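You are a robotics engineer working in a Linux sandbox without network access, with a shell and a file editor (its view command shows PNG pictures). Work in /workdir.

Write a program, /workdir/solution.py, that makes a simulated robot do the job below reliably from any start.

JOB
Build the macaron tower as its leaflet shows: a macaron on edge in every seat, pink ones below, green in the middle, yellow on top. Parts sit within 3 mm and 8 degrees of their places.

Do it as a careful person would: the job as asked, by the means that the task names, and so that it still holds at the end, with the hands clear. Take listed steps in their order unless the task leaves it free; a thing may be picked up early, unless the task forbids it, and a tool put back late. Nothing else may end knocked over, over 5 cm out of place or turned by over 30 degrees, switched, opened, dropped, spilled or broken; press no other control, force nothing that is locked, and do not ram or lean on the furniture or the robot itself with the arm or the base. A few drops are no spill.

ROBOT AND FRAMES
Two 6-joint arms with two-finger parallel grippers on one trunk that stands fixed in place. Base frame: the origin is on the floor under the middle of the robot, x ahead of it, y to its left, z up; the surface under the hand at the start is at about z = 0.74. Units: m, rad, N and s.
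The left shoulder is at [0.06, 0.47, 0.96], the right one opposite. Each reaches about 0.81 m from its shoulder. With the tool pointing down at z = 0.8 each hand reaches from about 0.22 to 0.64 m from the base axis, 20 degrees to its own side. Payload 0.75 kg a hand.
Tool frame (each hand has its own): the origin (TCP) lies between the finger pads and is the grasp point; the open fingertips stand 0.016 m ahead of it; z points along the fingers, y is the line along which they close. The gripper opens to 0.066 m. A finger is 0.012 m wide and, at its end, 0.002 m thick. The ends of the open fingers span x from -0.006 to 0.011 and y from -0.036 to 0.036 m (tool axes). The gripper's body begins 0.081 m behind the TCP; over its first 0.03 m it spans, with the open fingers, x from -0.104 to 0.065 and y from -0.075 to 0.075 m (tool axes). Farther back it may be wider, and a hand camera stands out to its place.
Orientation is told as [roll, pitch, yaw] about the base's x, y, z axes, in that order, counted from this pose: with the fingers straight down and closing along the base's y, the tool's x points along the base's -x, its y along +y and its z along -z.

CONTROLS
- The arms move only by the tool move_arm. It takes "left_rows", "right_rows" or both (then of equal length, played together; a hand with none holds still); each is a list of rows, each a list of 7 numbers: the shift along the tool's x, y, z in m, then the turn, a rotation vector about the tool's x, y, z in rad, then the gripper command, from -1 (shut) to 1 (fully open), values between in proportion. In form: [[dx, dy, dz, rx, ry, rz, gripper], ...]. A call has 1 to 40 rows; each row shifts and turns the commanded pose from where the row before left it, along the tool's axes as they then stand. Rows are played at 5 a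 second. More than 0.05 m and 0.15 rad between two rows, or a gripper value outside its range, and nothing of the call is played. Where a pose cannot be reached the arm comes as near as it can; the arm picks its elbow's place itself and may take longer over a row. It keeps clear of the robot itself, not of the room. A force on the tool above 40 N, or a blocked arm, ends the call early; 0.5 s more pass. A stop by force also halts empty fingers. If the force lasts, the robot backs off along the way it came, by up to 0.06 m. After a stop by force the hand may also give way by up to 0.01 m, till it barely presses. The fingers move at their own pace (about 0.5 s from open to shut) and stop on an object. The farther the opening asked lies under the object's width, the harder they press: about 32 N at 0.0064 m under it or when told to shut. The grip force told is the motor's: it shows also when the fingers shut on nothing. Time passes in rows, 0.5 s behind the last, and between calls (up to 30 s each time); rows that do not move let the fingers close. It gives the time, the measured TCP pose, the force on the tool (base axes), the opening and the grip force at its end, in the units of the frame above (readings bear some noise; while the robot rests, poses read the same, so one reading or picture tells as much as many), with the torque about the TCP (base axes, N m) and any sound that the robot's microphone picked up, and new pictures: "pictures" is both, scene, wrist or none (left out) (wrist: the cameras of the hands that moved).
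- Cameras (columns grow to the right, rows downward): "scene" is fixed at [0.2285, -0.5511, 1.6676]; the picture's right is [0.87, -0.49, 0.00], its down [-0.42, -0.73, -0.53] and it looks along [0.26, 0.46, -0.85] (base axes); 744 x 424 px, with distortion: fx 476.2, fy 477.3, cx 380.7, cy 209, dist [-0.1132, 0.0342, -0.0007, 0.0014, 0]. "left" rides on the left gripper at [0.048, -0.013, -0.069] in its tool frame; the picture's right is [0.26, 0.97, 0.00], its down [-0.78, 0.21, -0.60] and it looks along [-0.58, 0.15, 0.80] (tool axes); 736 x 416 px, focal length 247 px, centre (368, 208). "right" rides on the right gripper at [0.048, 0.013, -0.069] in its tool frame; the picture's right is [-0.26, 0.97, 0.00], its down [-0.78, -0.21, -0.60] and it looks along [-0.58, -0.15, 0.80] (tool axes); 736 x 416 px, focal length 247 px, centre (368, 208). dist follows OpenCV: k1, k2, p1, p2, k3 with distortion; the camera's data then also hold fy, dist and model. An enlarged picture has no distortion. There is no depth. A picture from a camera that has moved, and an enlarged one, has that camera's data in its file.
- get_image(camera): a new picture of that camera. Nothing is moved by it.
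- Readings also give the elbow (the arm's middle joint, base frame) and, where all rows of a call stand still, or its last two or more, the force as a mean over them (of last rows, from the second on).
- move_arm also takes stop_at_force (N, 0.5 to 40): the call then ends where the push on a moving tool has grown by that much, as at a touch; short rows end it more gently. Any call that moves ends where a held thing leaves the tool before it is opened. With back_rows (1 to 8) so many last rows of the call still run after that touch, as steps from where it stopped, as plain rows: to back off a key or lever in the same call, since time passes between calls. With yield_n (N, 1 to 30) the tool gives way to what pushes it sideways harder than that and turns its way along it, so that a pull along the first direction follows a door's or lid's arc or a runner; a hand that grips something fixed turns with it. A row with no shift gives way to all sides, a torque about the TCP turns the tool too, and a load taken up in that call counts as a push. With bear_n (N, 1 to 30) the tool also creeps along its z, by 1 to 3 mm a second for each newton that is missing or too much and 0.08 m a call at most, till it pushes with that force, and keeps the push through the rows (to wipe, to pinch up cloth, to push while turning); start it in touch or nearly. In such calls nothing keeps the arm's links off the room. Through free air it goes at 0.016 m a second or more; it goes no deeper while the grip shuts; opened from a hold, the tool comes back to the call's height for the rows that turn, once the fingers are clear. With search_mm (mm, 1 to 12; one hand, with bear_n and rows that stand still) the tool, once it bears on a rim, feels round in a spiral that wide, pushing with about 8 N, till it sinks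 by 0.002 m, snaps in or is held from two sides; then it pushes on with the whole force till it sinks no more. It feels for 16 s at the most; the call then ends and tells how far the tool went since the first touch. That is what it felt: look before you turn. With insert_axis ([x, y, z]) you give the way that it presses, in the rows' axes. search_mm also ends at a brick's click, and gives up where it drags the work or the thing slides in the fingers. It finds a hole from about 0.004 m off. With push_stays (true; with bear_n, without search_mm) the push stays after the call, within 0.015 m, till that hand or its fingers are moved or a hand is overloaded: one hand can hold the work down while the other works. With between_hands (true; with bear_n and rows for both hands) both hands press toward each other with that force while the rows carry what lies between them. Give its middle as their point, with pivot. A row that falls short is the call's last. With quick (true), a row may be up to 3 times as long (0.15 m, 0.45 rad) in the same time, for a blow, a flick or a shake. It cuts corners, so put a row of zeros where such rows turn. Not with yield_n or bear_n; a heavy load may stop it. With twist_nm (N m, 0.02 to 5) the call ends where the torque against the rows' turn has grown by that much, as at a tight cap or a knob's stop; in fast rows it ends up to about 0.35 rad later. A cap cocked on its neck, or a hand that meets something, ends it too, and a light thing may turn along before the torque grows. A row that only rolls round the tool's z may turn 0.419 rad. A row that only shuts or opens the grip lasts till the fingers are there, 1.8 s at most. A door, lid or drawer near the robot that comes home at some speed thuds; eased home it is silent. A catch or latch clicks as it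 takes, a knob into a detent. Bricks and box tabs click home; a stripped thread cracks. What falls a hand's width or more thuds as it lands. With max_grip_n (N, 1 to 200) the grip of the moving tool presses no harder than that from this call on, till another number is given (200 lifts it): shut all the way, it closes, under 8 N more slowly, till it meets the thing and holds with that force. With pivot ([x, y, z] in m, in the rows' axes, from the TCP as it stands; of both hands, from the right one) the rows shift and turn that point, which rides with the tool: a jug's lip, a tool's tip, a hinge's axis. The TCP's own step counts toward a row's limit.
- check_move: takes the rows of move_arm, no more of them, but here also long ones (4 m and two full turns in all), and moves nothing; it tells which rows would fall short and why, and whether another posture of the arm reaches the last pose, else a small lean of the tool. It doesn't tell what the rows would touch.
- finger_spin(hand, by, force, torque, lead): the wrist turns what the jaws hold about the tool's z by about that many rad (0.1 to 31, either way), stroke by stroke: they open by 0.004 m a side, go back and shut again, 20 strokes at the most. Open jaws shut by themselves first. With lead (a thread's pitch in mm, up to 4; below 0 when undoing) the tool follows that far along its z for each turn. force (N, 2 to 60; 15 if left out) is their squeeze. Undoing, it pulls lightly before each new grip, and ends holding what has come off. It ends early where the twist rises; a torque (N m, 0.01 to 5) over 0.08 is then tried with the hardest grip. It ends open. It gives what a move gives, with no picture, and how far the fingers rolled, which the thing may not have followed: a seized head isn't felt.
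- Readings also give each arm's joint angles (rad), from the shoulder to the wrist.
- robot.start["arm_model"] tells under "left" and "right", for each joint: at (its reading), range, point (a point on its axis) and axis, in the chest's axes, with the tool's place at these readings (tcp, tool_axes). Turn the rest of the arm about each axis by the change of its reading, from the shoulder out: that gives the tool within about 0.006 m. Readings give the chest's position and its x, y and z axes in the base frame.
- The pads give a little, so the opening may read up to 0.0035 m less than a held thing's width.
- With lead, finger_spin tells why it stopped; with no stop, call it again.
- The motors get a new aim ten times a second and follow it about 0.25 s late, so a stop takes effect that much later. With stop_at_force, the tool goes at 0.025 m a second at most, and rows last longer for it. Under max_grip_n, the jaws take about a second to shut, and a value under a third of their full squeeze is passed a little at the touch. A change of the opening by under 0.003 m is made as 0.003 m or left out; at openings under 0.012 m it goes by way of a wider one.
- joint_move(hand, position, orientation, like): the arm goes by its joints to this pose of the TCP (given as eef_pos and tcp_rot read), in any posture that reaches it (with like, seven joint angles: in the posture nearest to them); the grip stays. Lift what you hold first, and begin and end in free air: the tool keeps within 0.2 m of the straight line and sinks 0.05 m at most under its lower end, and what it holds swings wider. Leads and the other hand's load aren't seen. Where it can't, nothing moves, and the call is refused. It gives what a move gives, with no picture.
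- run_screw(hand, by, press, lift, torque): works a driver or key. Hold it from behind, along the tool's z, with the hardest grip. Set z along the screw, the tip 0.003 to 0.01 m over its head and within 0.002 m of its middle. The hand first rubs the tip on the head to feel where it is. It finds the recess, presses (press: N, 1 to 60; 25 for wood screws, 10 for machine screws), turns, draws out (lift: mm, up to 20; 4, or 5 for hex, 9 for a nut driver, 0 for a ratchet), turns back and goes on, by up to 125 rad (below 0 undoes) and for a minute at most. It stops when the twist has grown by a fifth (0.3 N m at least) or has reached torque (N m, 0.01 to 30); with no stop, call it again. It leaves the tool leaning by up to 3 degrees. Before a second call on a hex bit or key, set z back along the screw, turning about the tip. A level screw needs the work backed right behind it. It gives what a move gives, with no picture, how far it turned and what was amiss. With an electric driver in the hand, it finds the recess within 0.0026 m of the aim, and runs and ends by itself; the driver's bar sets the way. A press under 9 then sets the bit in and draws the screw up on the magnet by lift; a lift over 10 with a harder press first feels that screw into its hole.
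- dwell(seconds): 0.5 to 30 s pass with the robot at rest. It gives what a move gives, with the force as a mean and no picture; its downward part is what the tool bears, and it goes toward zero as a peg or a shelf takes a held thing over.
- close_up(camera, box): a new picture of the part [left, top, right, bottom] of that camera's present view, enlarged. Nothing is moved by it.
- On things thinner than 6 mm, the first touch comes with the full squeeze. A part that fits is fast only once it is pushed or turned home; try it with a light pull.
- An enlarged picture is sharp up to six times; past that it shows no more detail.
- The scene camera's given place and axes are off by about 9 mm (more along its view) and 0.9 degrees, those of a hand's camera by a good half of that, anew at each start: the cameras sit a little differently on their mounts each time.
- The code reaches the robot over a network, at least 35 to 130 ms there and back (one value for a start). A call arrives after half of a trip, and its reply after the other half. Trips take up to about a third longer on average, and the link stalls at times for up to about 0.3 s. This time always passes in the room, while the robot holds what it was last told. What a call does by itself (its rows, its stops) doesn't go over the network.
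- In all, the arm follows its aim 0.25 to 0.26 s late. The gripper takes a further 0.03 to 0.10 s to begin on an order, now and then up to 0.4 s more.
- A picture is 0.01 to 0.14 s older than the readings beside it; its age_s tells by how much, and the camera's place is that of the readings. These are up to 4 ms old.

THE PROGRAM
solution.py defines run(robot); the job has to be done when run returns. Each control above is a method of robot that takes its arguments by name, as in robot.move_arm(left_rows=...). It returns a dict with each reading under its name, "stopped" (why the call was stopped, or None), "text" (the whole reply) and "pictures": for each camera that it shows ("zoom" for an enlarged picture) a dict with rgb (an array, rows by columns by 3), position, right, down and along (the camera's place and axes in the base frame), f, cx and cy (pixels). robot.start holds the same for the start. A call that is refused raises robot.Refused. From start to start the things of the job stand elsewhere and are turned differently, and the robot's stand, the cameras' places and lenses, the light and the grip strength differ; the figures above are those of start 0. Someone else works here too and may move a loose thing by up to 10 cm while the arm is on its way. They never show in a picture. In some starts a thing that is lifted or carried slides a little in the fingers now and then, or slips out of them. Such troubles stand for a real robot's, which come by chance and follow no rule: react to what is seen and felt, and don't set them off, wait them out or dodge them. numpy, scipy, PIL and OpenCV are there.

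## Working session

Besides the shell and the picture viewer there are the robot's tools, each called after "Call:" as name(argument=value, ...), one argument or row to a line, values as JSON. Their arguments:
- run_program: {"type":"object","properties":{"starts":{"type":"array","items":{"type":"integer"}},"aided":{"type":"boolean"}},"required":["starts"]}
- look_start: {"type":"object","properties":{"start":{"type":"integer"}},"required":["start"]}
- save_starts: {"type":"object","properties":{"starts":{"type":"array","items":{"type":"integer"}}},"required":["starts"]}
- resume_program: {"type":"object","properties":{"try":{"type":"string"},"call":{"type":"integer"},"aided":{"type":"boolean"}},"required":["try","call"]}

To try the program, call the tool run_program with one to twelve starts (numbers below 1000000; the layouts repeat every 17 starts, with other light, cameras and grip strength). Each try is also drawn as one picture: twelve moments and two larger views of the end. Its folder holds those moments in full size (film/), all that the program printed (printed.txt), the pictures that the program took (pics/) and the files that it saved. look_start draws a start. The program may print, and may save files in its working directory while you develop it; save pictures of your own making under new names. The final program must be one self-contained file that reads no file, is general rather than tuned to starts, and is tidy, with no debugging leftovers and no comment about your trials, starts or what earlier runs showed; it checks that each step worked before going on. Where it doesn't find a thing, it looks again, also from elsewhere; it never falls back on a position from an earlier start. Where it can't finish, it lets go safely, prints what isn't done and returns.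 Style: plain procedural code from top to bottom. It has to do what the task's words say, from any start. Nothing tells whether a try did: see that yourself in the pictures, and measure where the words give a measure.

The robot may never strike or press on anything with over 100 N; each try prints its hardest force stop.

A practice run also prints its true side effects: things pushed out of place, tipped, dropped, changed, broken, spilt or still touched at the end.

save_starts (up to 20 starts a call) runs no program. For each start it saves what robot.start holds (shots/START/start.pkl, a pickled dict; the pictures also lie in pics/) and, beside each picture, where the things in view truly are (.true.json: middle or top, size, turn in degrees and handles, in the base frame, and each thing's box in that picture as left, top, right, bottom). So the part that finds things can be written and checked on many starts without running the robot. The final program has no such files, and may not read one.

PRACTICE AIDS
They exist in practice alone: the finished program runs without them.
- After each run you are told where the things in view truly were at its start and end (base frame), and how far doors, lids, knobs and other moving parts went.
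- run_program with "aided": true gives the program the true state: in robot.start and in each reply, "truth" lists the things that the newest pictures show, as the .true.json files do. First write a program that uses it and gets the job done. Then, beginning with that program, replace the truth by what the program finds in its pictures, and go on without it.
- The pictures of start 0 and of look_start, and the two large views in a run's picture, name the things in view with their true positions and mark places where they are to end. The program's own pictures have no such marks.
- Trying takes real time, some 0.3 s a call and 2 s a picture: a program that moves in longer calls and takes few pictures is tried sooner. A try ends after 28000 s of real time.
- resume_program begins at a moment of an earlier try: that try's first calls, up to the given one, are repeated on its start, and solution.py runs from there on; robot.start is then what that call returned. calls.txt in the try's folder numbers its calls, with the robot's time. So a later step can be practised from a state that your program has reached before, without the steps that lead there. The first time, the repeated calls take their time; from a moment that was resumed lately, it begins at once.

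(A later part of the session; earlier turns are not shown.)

```bash
cd /workdir; cat src/40_arm.py src/50_seeing.py
```

```text
# ---------------------------------------------------------------- the arms

FINGERS_DOWN = rot_y(np.pi)
LOWER_LIMITS = np.array([-3.05, -1.81, 0.2, -3.05, -1.83, -3.05])
UPPER_LIMITS = np.array([3.05, 1.22, 3.1, 3.05, 2.19, 3.05])
FULL_OPENING = 0.066


def tool_pose(hand, q):
    """Forward kinematics; both arms are counted with the right arm's signs."""
    return (pose(hand['shoulder']) @ rot_z(q[0]) @ rot_y(q[1]) @ pose((0.06, 0, 0.3)) @ rot_y(q[2])
            @ pose((0, 0, 0.3)) @ rot_z(q[3]) @ rot_y(q[4]) @ rot_z(q[5]) @ pose((0, 0, 0.1997)))


def joints_for(hand, T, like=None):
    """Inverse kinematics with the elbow up and the wrist as near to like as can be.

    Beyond the arm's length the elbow angle comes out under its limit."""
    wrist = T[:3, 3] - 0.1997 * T[:3, 2] - hand['shoulder']
    upper, kink = np.hypot(0.06, 0.3), np.arctan2(0.06, 0.3)
    bend = np.arccos(np.clip((wrist @ wrist - upper ** 2 - 0.09) / (0.6 * upper), -1, 1))
    waist = np.arctan2(wrist[1], wrist[0])
    lift = np.arctan2(norm(wrist[:2]), wrist[2]) - np.arctan2(0.3 * np.sin(bend), upper + 0.3 * np.cos(bend)) - kink
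    M = (rot_z(waist) @ rot_y(lift + bend + kink))[:3, :3].T @ T[:3, :3]
    postures = [np.array([waist, lift, bend + kink, np.arctan2(s * M[1, 2], s * M[0, 2]),
                          s * np.arccos(np.clip(M[2, 2], -1, 1)), np.arctan2(s * M[2, 1], -s * M[2, 0])]) for s in (1, -1)]
    return min(postures, key=lambda q: abs(q[3] - (0 if like is None else like[3])))


def within_limits(q):
    return q.clip(LOWER_LIMITS + 0.002, UPPER_LIMITS - 0.002)


def note_readings(hand, reply):
    side = hand['side']
    T = np.eye(4)
    T[:3, :3] = Rotation.from_euler('xyz', reply[side + '_tcp_rot']).as_matrix()
    T[:3, 3] = reply[side + '_eef_pos']
    like = np.delete(reply[side + '_joint angles'], 2) * np.where([1, 0, 0, 1, 0, 1], -hand['sign'], 1)
    hand.update(read=T @ FINGERS_DOWN, opening=reply[side + '_opening'], reply=reply)
    hand['q'] = joints_for(hand, hand['read'], like)


def new_hand(robot, side):
    start = robot.start
    hand = {'robot': robot, 'side': side, 'sign': 1 if side == 'left' else -1, 'grip': 1.0, 'bias': np.eye(4),
            'shoulder': np.array(start['chest position']) + start['arm_model'][side]['point'][1],
            'lag': np.array([[0, 14, 8, 0, 0, 0], [5, 13.5, 7.5, 2.5, 2, 5]]).T * 0.001,
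            'doubt': np.array([np.diag([0.006, 0.003]) ** 2] * 6), 'anchored': False, 'held': None}
    note_readings(hand, start)
    lens = view_of(start['pictures'][side])
    hand.update(command=hand['read'], lens=lens, given=inv(hand['read']) @ lens['pose'])
    return hand


def play(hand, poses, **options):
    """Plays the commanded poses as rows; tells whether all were played."""
    for first in range(0, len(poses), 40):
        rows = []
        for T in poses[first:first + 40]:
            step = inv(hand['command']) @ T
            rows.append([*step[:3, 3].tolist(), *turn_of(step).tolist(), hand['grip']])
            hand['command'] = T
        reply = hand['robot'].move_arm(**{hand['side'] + '_rows': rows}, **options)
        note_readings(hand, reply)
        if reply['stopped'] or 'out of reach' in reply['text']:
            hand.update(command=hand['read'], anchored=False)
            if 'left the tool' in reply['text']:
                hand['held'] = None
            return False
    return True


def anchor(hand):
    """Gives the arm its present pose outright, so that the rows count from a known command again."""
    robot, side = hand['robot'], hand['side']
    T = tool_pose(hand, within_limits(hand['q'] - hand['lag'][:, 0]))
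    angles = Rotation.from_matrix((T @ FINGERS_DOWN)[:3, :3]).as_euler('xyz')
    try:
        reply = robot.joint_move(hand=side, position=T[:3, 3].tolist(), orientation=angles.tolist(),
                                 like=list(hand['reply'][side + '_joint angles']))
    except robot.Refused:
        trace('anchor refused')
        return
    note_readings(hand, reply)
    hand.update(command=hand['read'] if reply['stopped'] else T, anchored=not reply['stopped'])


def rows_between(hand, q_from, q_to, speed):
    """Commanded poses along a straight line in joint space, at a speed of the TCP in m/s."""
    line = [tool_pose(hand, q_from + (q_to - q_from) * t) for t in np.linspace(0, 1, 9)]
    steps = [inv(a) @ b for a, b in zip(line, line[1:])]
    count = int(8 * max(max(norm(s[:3, 3]) * 5 / speed, norm(turn_of(s)) / min(0.14, 2 * speed)) for s in steps)) + 1
    return [tool_pose(hand, q_from + (q_to - q_from) * k / count) for k in range(1, count + 1)]


def follow(hand, path, speed, learn=True, **options):
    """Takes the joints' readings along a path.

    A joint rests off its command by its sag, and by its friction against the way it came. Both are taken up
    beforehand, and a Kalman filter learns them from where the joint ends (but not from a stretched elbow)."""
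    q, command, poses = hand['q'], joints_for(hand, hand['command'], hand['q']), []
    travelled = norm(path[-1][:3] - q[:3]) + 0.3 * np.abs(path[-1] - q)
    for goal in map(within_limits, path):
        way = np.c_[np.ones(6), -np.clip((goal - q) / 0.002, -1, 1)]
        lag = (hand['lag'] * way).sum(1)
        first, last = within_limits(q - lag), within_limits(goal - lag)
        poses += rows_between(hand, command, first, 0.2) + rows_between(hand, first, last, speed)
        q, command = goal, last
    played = play(hand, poses, **options)
    if played and learn:
        hand['doubt'][:, 0, 0] += (0.01 * travelled) ** 2 + 0.0005 ** 2
        hand['doubt'][:, 1, 1] += (0.001 * travelled) ** 2
        spread = np.einsum('jab,jb->ja', hand['doubt'], way)
        variance = (spread * way).sum(1) + 0.002 ** 2
        gain = spread / variance[:, None]
        surprise, folding = hand['q'] - q, np.array([0, -0.5, 1, 0, -0.5, 0])
        surprise -= folding * surprise[2] * np.exp(-(q[2] / 0.7) ** 4)
        hand['lag'] += gain * surprise.clip(-3 * variance ** 0.5, 3 * variance ** 0.5)[:, None]
        hand['doubt'] -= gain[:, :, None] * spread[:, None, :]
    return played


def tool_now(hand):
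    """Where the tool truly is, as far as the last look tells."""
    return hand['read'] @ hand['bias']


def corrected(hand):
    """Whether a look has told the error of the readings since the hand last travelled."""
    return not np.array_equal(hand['bias'], np.eye(4))


def joints_to(hand, T, like=None):
    return joints_for(hand, T @ inv(hand['bias']), hand['q'] if like is None else like)


def glide(hand, T, speed=0.04, **options):
    """A short move straight to a pose."""
    return follow(hand, [joints_to(hand, T)], speed, **options)


def line_up(hand, T, onward, tolerance=1 * MM):
    """Comes to a pose so that every joint's friction is set for the move onward; tells whether nothing held it back."""
    goal = joints_to(hand, T)
    before = goal - np.where(joints_to(hand, onward) > goal, 0.005, -0.005)
    for _ in range(3):
        if not (follow(hand, [before], 0.05) and follow(hand, [goal], 0.05)):
            return False
        if norm((tool_now(hand) - T)[:3, 3]) < tolerance:
            break
    trace('lined', inv(T) @ tool_now(hand))
    return norm((tool_now(hand) - T)[:3, 3]) < 8 * MM


def set_grip(hand, opening, force=200):
    hand['grip'] = float(np.clip(2 * opening / FULL_OPENING - 1, -1, 1))
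    return play(hand, [hand['command']] * 3, max_grip_n=force)


def holds(hand):
    """Whether the fingers are still shut on something of the right width; if not, the hand counts as empty."""
    if hand['held'] is not None and abs(hand['opening'] - hand['width']) > 3.5 * MM:
        hand['held'] = None
    return hand['held'] is not None


def back_off(hand, way, distances):
    start = tool_now(hand)
    return all(glide(hand, pose(way * distance) @ start, max(0.04, 2 * distance)) for distance in distances)


def strain(hand, T):
    """How near the joints come to their limits at a pose, or the wrist to being straight; over 1 is too near."""
    q = joints_to(hand, T, np.zeros(6))
    room = np.minimum(q - LOWER_LIMITS, UPPER_LIMITS - q) / [0.1, 0.1, 0.22, 1.3, 0.08, 0.2]
    return float(np.exp(1 - room.min()) + 0.7 * np.exp(-(q[4] / 0.3) ** 2))


def travel(hand, T, height, speed=0.2):
    """Goes up to a height, across, and down to a pose."""
    def high(P):
        return within_limits(joints_to(hand, raised(P, max(0, height - P[2, 3])), np.zeros(6)))

    hand['bias'] = np.eye(4)
    first, last = high(tool_now(hand)), high(T)
    if not hand['anchored']:
        follow(hand, [first], 0.1, learn=False)
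        anchor(hand)
    middle = high(tool_pose(hand, (first + last) / 2))
    if np.abs(middle - (first + last) / 2).max() > 0.5:
        middle = (first + last) / 2
    return follow(hand, [first, middle, last, joints_to(hand, T, np.zeros(6))], speed)


def rest(hand, height, inward=10 * DEG):
    """Folds the arm in front of its shoulder."""
    T = pose((*hand['shoulder'][:2], 1.0)) @ rot_z(-hand['sign'] * inward) @ pose((0.26, 0, 0)) @ FINGERS_DOWN
    return norm((tool_now(hand) - T)[:3, 3]) < 0.03 or travel(hand, T, height, 0.25)


# ---------------------------------------------------------------- the things, and seeing them

UPRIGHT_SPREAD = [0.01, 0.01, 0.004, 0.01, 0.01, 0.1]
# Shares of an outline that have to be found; a rack also fits fairly well when it is off by a whole slot.
SEEN, WELL_SEEN, RACK_WELL_SEEN = 0.42, 0.52, 0.72


def new_thing(kind, T, colour=None):
    """A thing knows the colours in its seats, and the group with which it is stacked."""
    thing = {**kind, 'pose': T, 'filled': [colour] * len(kind['seats']), 'fallen': kind is STRAY}
    thing['group'] = [thing]
    return thing


def is_stray(thing):
    return thing['name'] == STRAY['name']


def standing(world):
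    """The things that stand upright on the table."""
    return [thing for thing in world['things'] if thing is thing['group'][0] and not thing['fallen']]


def pieces_of(things, skip=(None, None)):
    """The (shape, pose) pairs of things and their macarons, but for the one in the seat (thing, index) that is skipped.

    Macarons in a tier lie too loosely to be measured by."""
    pieces = []
    for thing in things:
        form = MACARON if thing['name'] == 'rack' else blank(MACARON)
        pieces += [(thing['shape'], thing['pose'])]
        pieces += [(form, thing['pose'] @ seat) for k, seat in enumerate(thing['seats'])
                   if thing['filled'][k] and not (thing is skip[0] and k == skip[1])]
    return pieces


def form_of(thing):
    """The shape of a thing's whole group, in the thing's frame."""
    return joined([(piece, inv(thing['pose']) @ T) for piece, T in pieces_of(thing['group'])])


def move_group(thing, T):
    change = T @ inv(thing['pose'])
    for member in thing['group']:
        member['pose'] = change @ member['pose']


def in_hand(hand):
    """The (shape, pose) pairs of the fingers and of what they hold."""
    tool = tool_now(hand)
    return [(finger_shape(hand['opening']), tool)] + ([(hand['load'], tool @ hand['held'])] if hand['held'] is not None else [])


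def calibrate(hand, picture):
    """Finds where the hand's camera truly sits, from the fingers in its picture."""
    view, fingers = {**view_of(picture), 'pose': hand['given']}, finger_shape(hand['opening'])
    shifts = cube(16 * MM, 1 * MM)
    T = pose(shifts[edge_scores(view, edge_maps(view, 3), fingers, np.eye(4), shifts).argmax()])
    T, score = fit(view, fingers, T, [0.005] * 3 + [0.006] * 3)
    hand['mount'] = inv(T) @ hand['given']
    trace('calibrate', hand['side'], T, score)
    return score > 0.55


def box_around(view, point, radius):
    """The part of a view that shows a ball, in the picture's proportions."""
    size = np.array(view['rgb'].shape[1::-1])
    middle, depth = project(view, point)
    half = size / 2 * np.clip(2 * radius * view['f'] / max(depth, 0.05) / size[1], 1 / 6, 1)
    middle = middle.clip(half, size - half)
    return np.r_[middle - half, middle + half].round().astype(int).tolist()


def snapshot(hand, point=None, radius=None):
    """A view from the hand's camera; with a point and a radius, enlarged to that ball."""
    robot, side, camera = hand['robot'], hand['side'], tool_now(hand) @ hand['mount']
    if point is None:
        picture = robot.get_image(camera=side)['pictures'][side]
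    else:
        part = box_around({**hand['lens'], 'pose': camera}, point, radius)
        picture = robot.close_up(camera=side, box=part)['pictures']['zoom']
    return {**view_of(picture), 'pose': camera}


def locate(view, form, T, reach, yaws, others=(), heights=(-0.006, 0, 0.006), count=2, tilt=0.1):
    """The best fit of a shape near the pose T, and its score; a fit that shows far less of it than T counts less."""
    def shown(P):
        return outline(view, form, P, others)[:, 13].sum() + 1

    starts = search(view, form, T, reach, yaws, others, heights, 3 * MM if reach < 0.05 else 4 * MM, count)
    fits = [fit(view, form, start, [0.02] * 3 + [tilt, tilt, 0.1], others, (6, 4, 2, 0)) for start in starts]
    return best_of((P, score * min(1, 2.5 * shown(P) / shown(T))) for P, score in fits)


def upright(T, height):
    return pose((T[0, 3], T[1, 3], height)) @ rot_z(yaw_of(T))


def yaws_for(kind, limit=np.pi):
    """Turns up to a limit, close enough for a search of that kind of thing."""
    limit = min(limit, kind['period'] / 2)
    return np.linspace(-limit, limit, 2 * int(np.ceil(limit * kind['radius'] / (15 * MM))) + 1)


def measure(hand, view, thing, others=(), reach=0.018, wider=True):
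    """Measures a thing against the hand, and gives the view in the hand's corrected frame, or None.

    A thing that hasn't fallen stands upright at a known height, so any tilt or rise is the error of the hand's readings."""
    tool, known, form, others = tool_now(hand), thing['pose'], form_of(thing), [*in_hand(hand), *others]
    T, score = locate(view, form, known, 0.018, np.array([-5, 0, 5]) * DEG, others, tilt=0.015 if corrected(hand) else 0.1)
    sure = RACK_WELL_SEEN if thing['name'] == RACK['name'] and not corrected(hand) else WELL_SEEN
    for limit, doubt in ((12 * DEG, 0), (np.pi, 0.1)):
        if wider and (score < sure or (reach > 0.018 and not doubt)):
            P, found = locate(view, form, known, 0.13, yaws_for(thing, limit), others, (-0.008, 0.008), 4)
            T, score = (P, found) if found > score + doubt else (T, score)
    trace('look', thing['name'], inv(known) @ T, score, view=view, form=form, at=T, others=others)
    change = upright(T, 0) @ inv(T)
    change[:3, 3] = tool[:3, 3] - change[:3, :3] @ tool[:3, 3]
    change = np.eye(4) if thing['fallen'] else raised(change, known[2, 3] - (change @ T)[2, 3])
    bias = hand['bias'] @ inv(tool) @ change @ tool
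    if score < SEEN or norm(turn_of(bias)) > 12 * DEG or norm(bias[:3, 3]) > 0.025:
        return None
    move_group(thing, change @ T)
    hand['bias'] = bias
    return {**view, 'pose': change @ view['pose']}


def viewpoint(hand, point, height, swing, back):
    """A pose from which the hand's camera shows a point between the open fingers."""
    away = point - hand['shoulder']
    back = max(back, norm(away[:2]) - 0.53)
    return pose((*point[:2], height)) @ rot_z(azimuth_of(away) + swing) @ pose((-back, 0, 0)) @ FINGERS_DOWN


def safe_height(world):
    """A height at which the TCP takes a macaron over everything."""
    return max(thing['pose'][2, 3] + thing['height'] for thing in world['things']) + 0.07


def nearer_first(world, point):
    return sorted(world['hands'], key=lambda hand: norm(point - hand['shoulder']))


def make_room(world, hand):
    """Takes the other arm out of a hand's way."""
    for other in world['hands']:
        if other is not hand:
            rest(other, safe_height(world))


def hover(hand, world, point, rise=0, swing=0, back=0):
    """Takes a hand to where its camera looks down at a point."""
    height = max(safe_height(world), 0.92) + rise
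    make_room(world, hand)
    travel(hand, viewpoint(hand, point, height, swing, back), height)
    if hand['held'] is None and hand['grip'] < 1:
        set_grip(hand, FULL_OPENING)


VIEWPOINTS = ((0.03, 0, 0.03), (0, 0.3, 0.17), (0.04, -0.4, 0.15), (0.06, 0, 0.22))


def inspect(hand, world, thing, enough=lambda view: True):
    """Looks at a thing from some way off, and again from elsewhere till it is seen well enough."""
    for way in VIEWPOINTS:
        hover(hand, world, thing['pose'][:3, 3], *way)
        view = measure(hand, snapshot(hand), thing, reach=0.13)
        if view and enough(view):
            return True
    return False


def overviews(world, middle):
    """Views of the table, each with a function that enlarges it: the scene camera's, then the nearer hand's."""
    robot = world['robot']
    for inward in (65 * DEG, -10 * DEG):
        for hand in world['hands']:
            rest(hand, max(1.0, safe_height(world)), inward)
        view = view_of(robot.get_image(camera='scene')['pictures']['scene'])
        yield view, lambda point, radius: view_of(
            robot.close_up(camera='scene', box=box_around(view, point, radius))['pictures']['zoom'])
    for aside in (-0.15, 0.15):
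        point = middle + (0, aside, 0)
        hand = nearer_first(world, point)[0]
        hover(hand, world, point, 0.12, 0, 0.05)
        yield snapshot(hand), lambda point, radius: snapshot(hand, point, radius)


def spot(world, thing):
    """Searches a thing's whole part of the table for it."""
    form, (middle, reach) = form_of(thing), thing['region']
    for view, enlarge in overviews(world, middle):
        starts = search(view, form, pose(middle), reach, yaws_for(thing), step=5 * MM, count=6)
        fits = [fit(view, form, T, UPRIGHT_SPREAD, scatters=(2, 0)) for T in starts]
        for T, rough in sorted(fits, key=lambda result: -result[1])[:3]:
            zoom = enlarge(raised(T, 0.02)[:3, 3], 1.3 * thing['radius'])
            T, score = locate(zoom, form, T, 0.012, np.array([-6, 0, 6]) * DEG, heights=(0,))
            trace('scene', thing['name'], T, rough, score, view=zoom, form=form)
            if score > WELL_SEEN:
                move_group(thing, upright(T, TABLE))
                return True
    return False


def find(hand, world, thing, enough=lambda view: True):
    """Inspects a thing where it was, and if it isn't there, wherever it is spotted."""
    return inspect(hand, world, thing, enough) or (
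        hand['held'] is None and spot(world, thing['group'][0]) and inspect(hand, world, thing, enough))


def read_key(hand, thing):
    """Turns a tier's pose by whole seats till the model's peg lies on the true one; tells whether that is clear."""
    top = pose((0, 0, thing['column']))
    view = snapshot(hand, (thing['pose'] @ top)[:3, 3], 0.03)
    turns = [rot_z(angle) for angle in np.arange(0, 119 * DEG, thing['period'])]
    scores = [fit(view, PEG, thing['pose'] @ top @ turn, [0.001] * 3 + [0.005] * 3, blur=1.5)[1]
              for turn in turns]
    thing['pose'] = thing['pose'] @ turns[np.argmax(scores)]
    trace('key', thing['name'], np.array(scores), view=view, form=PEG, at=thing['pose'] @ top)
    return max(scores) > 1.2 * sorted(scores)[-2]
```

```bash
cd /workdir; cat src/55_colours.py src/58_reaching.py
```

```text
# ---------------------------------------------------------------- seeing macarons

SHELL_POINTS = MACARON_SOLID[abs(MACARON_SOLID[:, 1]) > 7 * MM]
AXES = [rot_z(azimuth) @ rot_x(rise * DEG) for rise, count, span in ((90, 1, 2), (62, 6, 2), (32, 10, 2), (0, 6, 1))
        for azimuth in np.arange(count) * span * np.pi / count]


def shell_pixels(view, T, others, points=SHELL_POINTS):
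    """Rows and columns at which the view shows the shells of a macaron at the pose T."""
    pixels = project(view, apply(T, 0.92 * points))[0]
    shown = in_picture(view, pixels) & ~hidden(apply(T, points), view['pose'][:3, 3], [(MACARON, T), *others])
    return tuple(pixels[shown].round().astype(int).T[::-1])


def cast_of(view):
    """How far each pixel is off the greys and browns: below 0 for pink, above 0 for green and yellow."""
    cast = np.log(cv2.GaussianBlur(view['rgb'].astype(np.float32), (0, 0), 0.8) + 10) @ np.float32([-0.58, 1, -0.42])
    return cast - np.median(cast)


def read_tints(hand, view, rack, tints):
    """Notes the cast and the coolness of the macarons in a full rack; tells whether all are known.

    Glare is left out, and the coolest pixels count, since the table throws a warm light on the others."""
    for k, seat in enumerate(rack['seats']):
        others = in_hand(hand) + pieces_of([rack], (rack, k))
        pixels = shell_pixels(view, rack['pose'] @ seat, others, SHELL_POINTS[SHELL_POINTS[:, 2] > 0])
        colours = view['rgb'][pixels]
        fair = colours.max(1) < 240
        if tints[k] is None and len(colours) > 40 and fair.sum() > 7:
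            tints[k] = np.median(cast_of(view)[pixels][fair]), np.percentile(np.log(colours[fair] + 10.0) @ [-1, 0.6, 0.4], 90)
    return None not in tints


def colour_map(view, colour):
    """How much each pixel has the cast of that colour, from 0 to 1."""
    return np.clip((-10 if colour == 'pink' else 10) * cast_of(view) - 0.4, 0, 1)


def colour_share(view, colour, T, others):
    """How much of a macaron at the pose T has that colour in the view; glare hardly counts, and a hidden one has none."""
    pixels = shell_pixels(view, T, others)
    weights = np.where(view['rgb'][pixels].max(1) < 245, 1, 0.15)
    return np.average(colour_map(view, colour)[pixels], weights=weights) if len(weights) > 25 else 0


def freedom(slack, reach=(0.005, 0.005, 0.005)):
    """The spread for the fit of a macaron, which looks the same however it is turned about its axis."""
    return [*reach, slack, 1e-4, slack]


def fit_macaron(view, colour, starts, shifts, others, spread, possible=lambda T: True):
    """The best fit of a macaron that lies shifted from one of the start poses, and its score.

    A fit counts less where it lacks the colour, or where most of it would be hidden."""
    blur = np.clip(1.5 * MM * view['f'] / norm((starts[0] - view['pose'])[:3, 3]), 1, 6)
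    maps = edge_maps(view, blur) + edge_maps({'rgb': np.dstack([30 * colour_map(view, colour)] * 3)}, blur)
    scores = np.array([edge_scores(view, maps, LONE_MACARON, T, shifts, others) for T in starts])
    fits = [(starts[0], 0)]
    for k in np.argsort(-scores.max(1))[:12]:
        start = pose(shifts[scores[k].argmax()]) @ starts[k]
        T, score = fit(view, LONE_MACARON, start, spread, others, (8, 4, 2, 0))
        if possible(T):
            shown = len(outline(view, LONE_MACARON, T, others)) / (len(outline(view, LONE_MACARON, T)) + 1)
            fits.append((T, score * min(1, colour_share(view, colour, T, others) / 0.7) * min(1, shown / 0.6)))
    return best_of(fits)


def see_held(hand, view, around):
    """Measures how the macaron lies between the fingers, which keep it in their middle, unless other things hide it."""
    tool, others = tool_now(hand), in_hand(hand)[:1] + around
    start = tool @ pose((0, -hand['held'][1, 3], 0)) @ hand['held']
    if len(outline(view, LONE_MACARON, start, others)) < 0.87 * len(outline(view, LONE_MACARON, start, others[:1])):
        return
    spread = freedom(0.06, np.where(abs(hand['held'][1, :3]) > 0.8, 0.0005, 0.004))
    T, score = fit(view, LONE_MACARON, start, spread, others, (10, 6, 3, 0))
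    if score < 0.66:
        shifts = cube(18 * MM, 2 * MM)
        shifts = shifts[shifts[:, 1] == 0] @ tool[:3, :3].T
        starts = [start @ rot_x(a) @ rot_z(b) for a in (0, -0.3, 0.3) for b in (0, -0.3, 0.3)]
        T, score = best_of([(T, score + 0.03), fit_macaron(view, hand['colour'], starts, shifts, others, spread)])
    trace('held', inv(start) @ T, (inv(tool) @ T)[:3, 3], score, view=view, form=LONE_MACARON, at=T, others=others)
    if score > 0.45:
        hand['held'] = inv(tool) @ T


def lies_flat(T):
    return abs(T[2, 1]) > 0.9999


def facing(camera, T):
    """How nearly a camera sees a macaron face on, from 0 to 1; then its outline hardly tells its tilt."""
    ray = (T - camera)[:3, 3]
    return abs(T[:3, 1] @ ray) / norm(ray)


def see_stray(hand, world, stray, tilts=(0,)):
    """Measures a stray macaron against the hand, and gives the view; one that isn't seen counts as missing again."""
    nearest = min(standing(world), key=lambda thing: norm((thing['pose'] - stray['pose'])[:2, 3]) - thing['radius'])
    before, view = nearest['pose'], snapshot(hand)
    near = norm((before - stray['pose'])[:2, 3]) < nearest['radius'] + 0.06
    if near and not corrected(hand) and measure(hand, view, nearest, wider=False):
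        stray['pose'] = nearest['pose'] @ inv(before) @ stray['pose']
    if not stray['filled'][0]:
        return view
    view, known = snapshot(hand, stray['pose'][:3, 3], 0.06), stray['pose']
    others = in_hand(hand) + pieces_of(nearest['group'])
    starts = [known @ rot_x(a) @ rot_z(b) for a in tilts for b in tilts]
    spread = freedom(1e-4 if lies_flat(known) or facing(view['pose'], known) > 0.85 else 0.05 + max(tilts) / 2)
    T, score = best_of([fit_macaron(view, stray['filled'][0], starts, cube(reach, reach / 8), others, spread)
                        for reach in (8 * MM, 24 * MM)])
    trace('stray', inv(known) @ T, score, view=view, form=LONE_MACARON, at=T, others=others)
    if score < 0.35:
        stray['filled'][0] = None
        return None
    stray['pose'] = T
    return view


def study(hand, world, stray):
    """Measures the tilt of a stray macaron from the side that shows it best; tells whether it is still there."""
    known = stray['pose']
    if lies_flat(known):
        return True
    swing = min((-1, 0, 1), key=lambda swing: abs(
        facing(viewpoint(hand, known[:3, 3], 0.92, swing, 0.17) @ hand['mount'], known) - 0.4) + 0.1 * abs(swing))
    hover(hand, world, known[:3, 3], 0, swing, 0.17)
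    return see_stray(hand, world, stray, (0, -0.3, 0.3)) is not None


def sits_well(hand, view, thing, index, colour, leeway=1):
    """Whether a macaron of that colour is in its place in a seat; its distance from the camera is measured less well."""
    place, others = thing['pose'] @ thing['seats'][index], in_hand(hand) + pieces_of(thing['group'], (thing, index))
    T, score = fit(view, LONE_MACARON, place, freedom(0.08, [0.003] * 3), others, (6, 3, 0))
    shift, ray = (T - place)[:3, 3], (T - view['pose'])[:3, 3]
    shift -= 0.65 * ray * (shift @ ray) / (ray @ ray)
    share = colour_share(view, colour, T, others)
    if leeway == 1 or score < 0.65 or share < 0.7: trace('seated', thing['name'], index, inv(place) @ T, round(norm(shift) / MM, 1), share, score, view=view, form=LONE_MACARON, at=T, others=others)
    there = score > (0.5 if share > 0.5 else 0.67)
    return there and norm(shift) < 3 * MM * leeway and norm(turn_of(inv(place) @ T)) < 8 * DEG * leeway


def count_seats(hand, view, tier, shares):
    """Notes how well each seat of a tier shows its macaron's colour; tells whether all do."""
    for k, seat in enumerate(tier['seats']):
        share = colour_share(view, tier['filled'][k], tier['pose'] @ seat, in_hand(hand) + pieces_of(tier['group'], (tier, k)))
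        shares[k] = max(shares[k], share)
    trace('count', tier['name'], np.array(shares))
    return min(shares) > 0.6


def odd_patches(hand, world, colour, point):
    """Directions from the hand's camera to patches of a colour, near a point, for which no known macaron accounts."""
    view = snapshot(hand)
    patches = colour_map(view, colour)
    for thing in sorted(standing(world), key=lambda thing: -norm(thing['pose'][:3, 3] - point)):
        seen = norm((thing['pose'][:3, 3] - point)[:2]) < thing['radius'] + 0.2 and measure(hand, view, thing, wider=False)
        view = seen or view
        for member in thing['group']:
            for seat, held in zip(member['seats'], member['filled']):
                pixels, depth = project(view, apply(member['pose'] @ seat, MACARON_SOLID * (1.1 if seen else 2)))
                if held and depth.min() > 0.02:
                    cv2.fillConvexPoly(patches, cv2.convexHull(pixels.round().astype(np.int32)), 0)
    trace('patches', view={**view, 'rgb': (view['rgb'] * (0.35 + 0.65 * patches[..., None])).astype(np.uint8)}, form=MACARON, at=np.eye(4))
    patches, eye, rays = cv2.GaussianBlur(patches, (0, 0), 4), view['pose'][:3, 3], []
    while patches.max() > 0.5 and len(rays) < 4:
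        row, column = np.unravel_index(patches.argmax(), patches.shape)
        part = cv2.connectedComponents(np.uint8(patches > 0.8 * patches.max()))[1]
        rows, columns = np.nonzero(part == part[row, column])
        middle = np.array([columns.mean(), rows.mean()])
        patches[cv2.dilate(np.uint8(part == part[row, column]), np.ones((13, 13))) > 0] = 0
        ray = view['pose'][:3, :3] @ np.r_[(middle - view['centre']) / view['f'], 1]
        if ray[2] < 0 and norm((eye + ray * (TABLE - eye[2]) / ray[2] - point)[:2]) < 0.22:
            rays.append(ray / -ray[2])
    return rays


def stray_along(hand, world, colour, ray):
    """The pose of a macaron that lies in a direction from the hand's camera, or None, and the view of it."""
    eye, pieces = (tool_now(hand) @ hand['mount'])[:3, 3], pieces_of(world['things'])
    places = np.array([eye + ray * (eye[2] - z) for z in np.arange(TABLE + 0.012, safe_height(world) - 0.03, 0.012)])
    room = np.minimum(gaps(places, pieces), places[:, 2] - TABLE)
    places = places[(room > 0) & (room < 0.028)]
    if not len(places):
        return None, None
    view = snapshot(hand, places[0], 0.08)
    others = in_hand(hand) + [(form, T) for form, T in pieces if norm(places - T[:3, 3]).min() < 0.16]

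    def clearances(T):
        points = apply(T, np.vstack([MACARON_SOLID, 0.6 * MACARON_SOLID, np.zeros(3)]))
        return gaps(points, others).min(), points[:, 2].min() - TABLE

    def at_rest(T):
        things, table = clearances(T)
        stable = things < 6 * MM or (table < 12 * MM and (lies_flat(T) or abs(T[2, 1]) < 0.3))
        return stable and things > -4.5 * MM and table > -12 * MM

    shifts = cube(18 * MM, 3 * MM)
    shifts = shifts[abs(shifts @ ray / norm(ray)) < 4 * MM]
    (flat, flat_score), (T, score) = (
        fit_macaron(view, colour, [pose(place) @ axis for place in places for axis in axes], shifts, others, freedom(slack), at_rest)
        for axes, slack in ((AXES[:1], 1e-4), (AXES, 0.25)))
    if flat_score > 0.87 * score and clearances(flat)[1] < 10 * MM:
        T, score = flat, flat_score
    trace('STRAY?', T[:3, 3], T[:3, 1], np.array(clearances(T)), score, flat_score, view=view, form=LONE_MACARON, at=T, others=others)
    things, table = clearances(T)
    return (None if score < 0.53 else T if things < 6 * MM else pose(ray * table) @ T), view


def find_macaron(world, tier, colour):
    """Searches the table for a macaron that is missing, outward from where it was last."""
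    points = [np.array([x, y, TABLE]) for x in (0.27, 0.45, 0.63) for y in np.arange(-0.5, 0.51, 0.2)]
    last = np.r_[world['last place'][:2], TABLE]
    for point in [last] + sorted(points, key=lambda point: norm(point - last)):
        hand = nearer_first(world, point)[0]
        hover(hand, world, point, 0.04, 0, 0.02)
        for ray in odd_patches(hand, world, colour, point):
            T, view = stray_along(hand, world, colour, ray)
            if T is None or any(norm(T[:3, 3] - place) < 0.03 for place in world['out of reach']):
                continue
            for thing in (tier, *world['racks']):
                for k, seat in enumerate(thing['seats']):
                    near = not thing['filled'][k] and norm((thing['pose'] @ seat - T)[:3, 3]) < 12 * MM
                    if near and sits_well(hand, view, thing, k, colour):
                        thing['filled'][k] = colour
                        return True
            world['things'].append(new_thing(STRAY, T, colour))
            return True
    return False


# ---------------------------------------------------------------- reaching for things

TOO_HARD = 2.6
STAND = blank(shape([box((-100, 205), (-600, 600), (700, 828))], 1))


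def cheapest(options, *costs):
    """The option with the least sum of the costs, and that sum; a later cost is only worked out where it may decide."""
    queue = [(0, 0, k) for k in range(len(options))]
    while queue:
        total, done, k = heapq.heappop(queue)
        if done == len(costs):
            return options[k], total
        heapq.heappush(queue, (total + costs[done](*options[k]), done + 1, k))
    return None, np.inf


def trespass(world, T, points):
    """How far points of the hand reach in among the other kits, which stand a hand's width right of the racks."""
    x, y, z = apply(T, points).T
    border = np.clip(T[1, 3] - 0.03, world['right rack'] - 0.19, world['right rack'] - 0.115)
    return max(0, np.min([x - 0.39, border - y, TABLE + 0.1 - z], axis=0).max())


def crowding(world, T, opening, obstacles):
    """How near the hand comes to the table or an obstacle, on the scale of strain; farther back it needs more room."""
    form, obstacles = hand_shape(opening), [(STAND, np.eye(4)), *obstacles]
    own = form['edges'][:, :3]
    theirs = np.vstack([apply(inv(T) @ P, piece['edges'][::2, :3]) for piece, P in obstacles])
    room = np.r_[np.minimum(gaps(apply(T, own), obstacles), apply(T, own)[:, 2] - TABLE), gaps(theirs, [(form, np.eye(4))])]
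    depth = np.clip(-np.r_[own[:, 2], theirs[:, 2]], 0, 0.15)
    least = (room - 0.08 * depth).min() / MM
    return 0.5 * np.exp(-0.4 * least) + 0.4 * max(0, -least) + 0.1 * trespass(world, T, own) / MM


def far_from(world, T):
    """The pose at a safe height from which the tool comes to T along its own axis."""
    return T @ pose((0, 0, max(0, safe_height(world) - T[2, 3]) / min(T[2, 2], -0.6)))


def creep(hand, T, tolerance):
    """A short move among things; tells whether nothing held the tool back."""
    return glide(hand, T) and norm((tool_now(hand) - T)[:3, 3]) < tolerance


def home_in(hand, world, thing, goal, back, in_order=lambda view: True):
    """Brings the tool to the pose goal() at a thing; the last part comes from the side back of it.

    That part only begins when a new look bears out that the tool is lined up for it."""
    planned, blocks = goal(), 0
    if not travel(hand, far_from(world, pose(2 * back) @ planned), safe_height(world)):
        return False
    for attempt in range(10):
        view = see_stray(hand, world, thing) if is_stray(thing) else measure(hand, snapshot(hand), thing)
        if view and hand['held'] is not None:
            see_held(hand, view, pieces_of(thing['group']))
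        change, end = inv(planned) @ goal(), goal()
        if not view or norm(change[:3, 3]) > 0.035 or norm(turn_of(change)) > 25 * DEG or not in_order(view) or blocks == 2:
            return False
        start = pose(back) @ end
        miss, leeway = (tool_now(hand) - start)[:3, 3], 1 + attempt / 3
        trace('miss', inv(start) @ tool_now(hand))
        miss -= 0.6 * back * (miss @ back) / (back @ back)
        if attempt == 0:
            moved = follow(hand, [joints_to(hand, pose(share * back) @ end) for share in (2, 1.3)], 0.12)
        elif attempt == 1 or norm(miss) > leeway * MM or norm(turn_of(inv(start) @ tool_now(hand))) > (1 + leeway) * DEG:
            moved = line_up(hand, start, end)
        elif creep(hand, pose(0.45 * back) @ end, 6 * MM) and creep(hand, end, 4.5 * MM):
            trace('end', inv(end) @ tool_now(hand))
            return norm((tool_now(hand) - end)[:3, 3]) < 2.5 * MM or hand['held'] is not None or glide(hand, end)
        else:
            trace('BLOCKED', inv(end) @ tool_now(hand))
            moved, blocks = glide(hand, pose(1.3 * back) @ end), blocks + 1
        if not moved:
            return False
    return False


def grab(hand, load, held, width, force):
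    """Shuts the fingers on a shape that lies at the pose held in the tool frame; tells whether they have it."""
    before = hand['opening']
    set_grip(hand, 0, force)
    hand.update(load=load, held=held, width=width, taken=hand['read'])
    trace('grip', hand['opening'])
    if not holds(hand):
        set_grip(hand, before)
    return hand['held'] is not None


def let_go(hand, opening):
    hand['held'] = None
    set_grip(hand, opening)


def put_back(hand, world):
    """Sets down what a hand still holds where it was taken from."""
    if holds(hand):
        travel(hand, raised(hand['taken'], 0.025), safe_height(world) + 0.02, 0.15)
        line_up(hand, raised(hand['taken'], 0.02), hand['taken'])
        glide(hand, raised(hand['taken'], 2 * MM), learn=False)
        let_go(hand, hand['width'] + 12 * MM)
        back_off(hand, UP, (0.015, 0.04))
```

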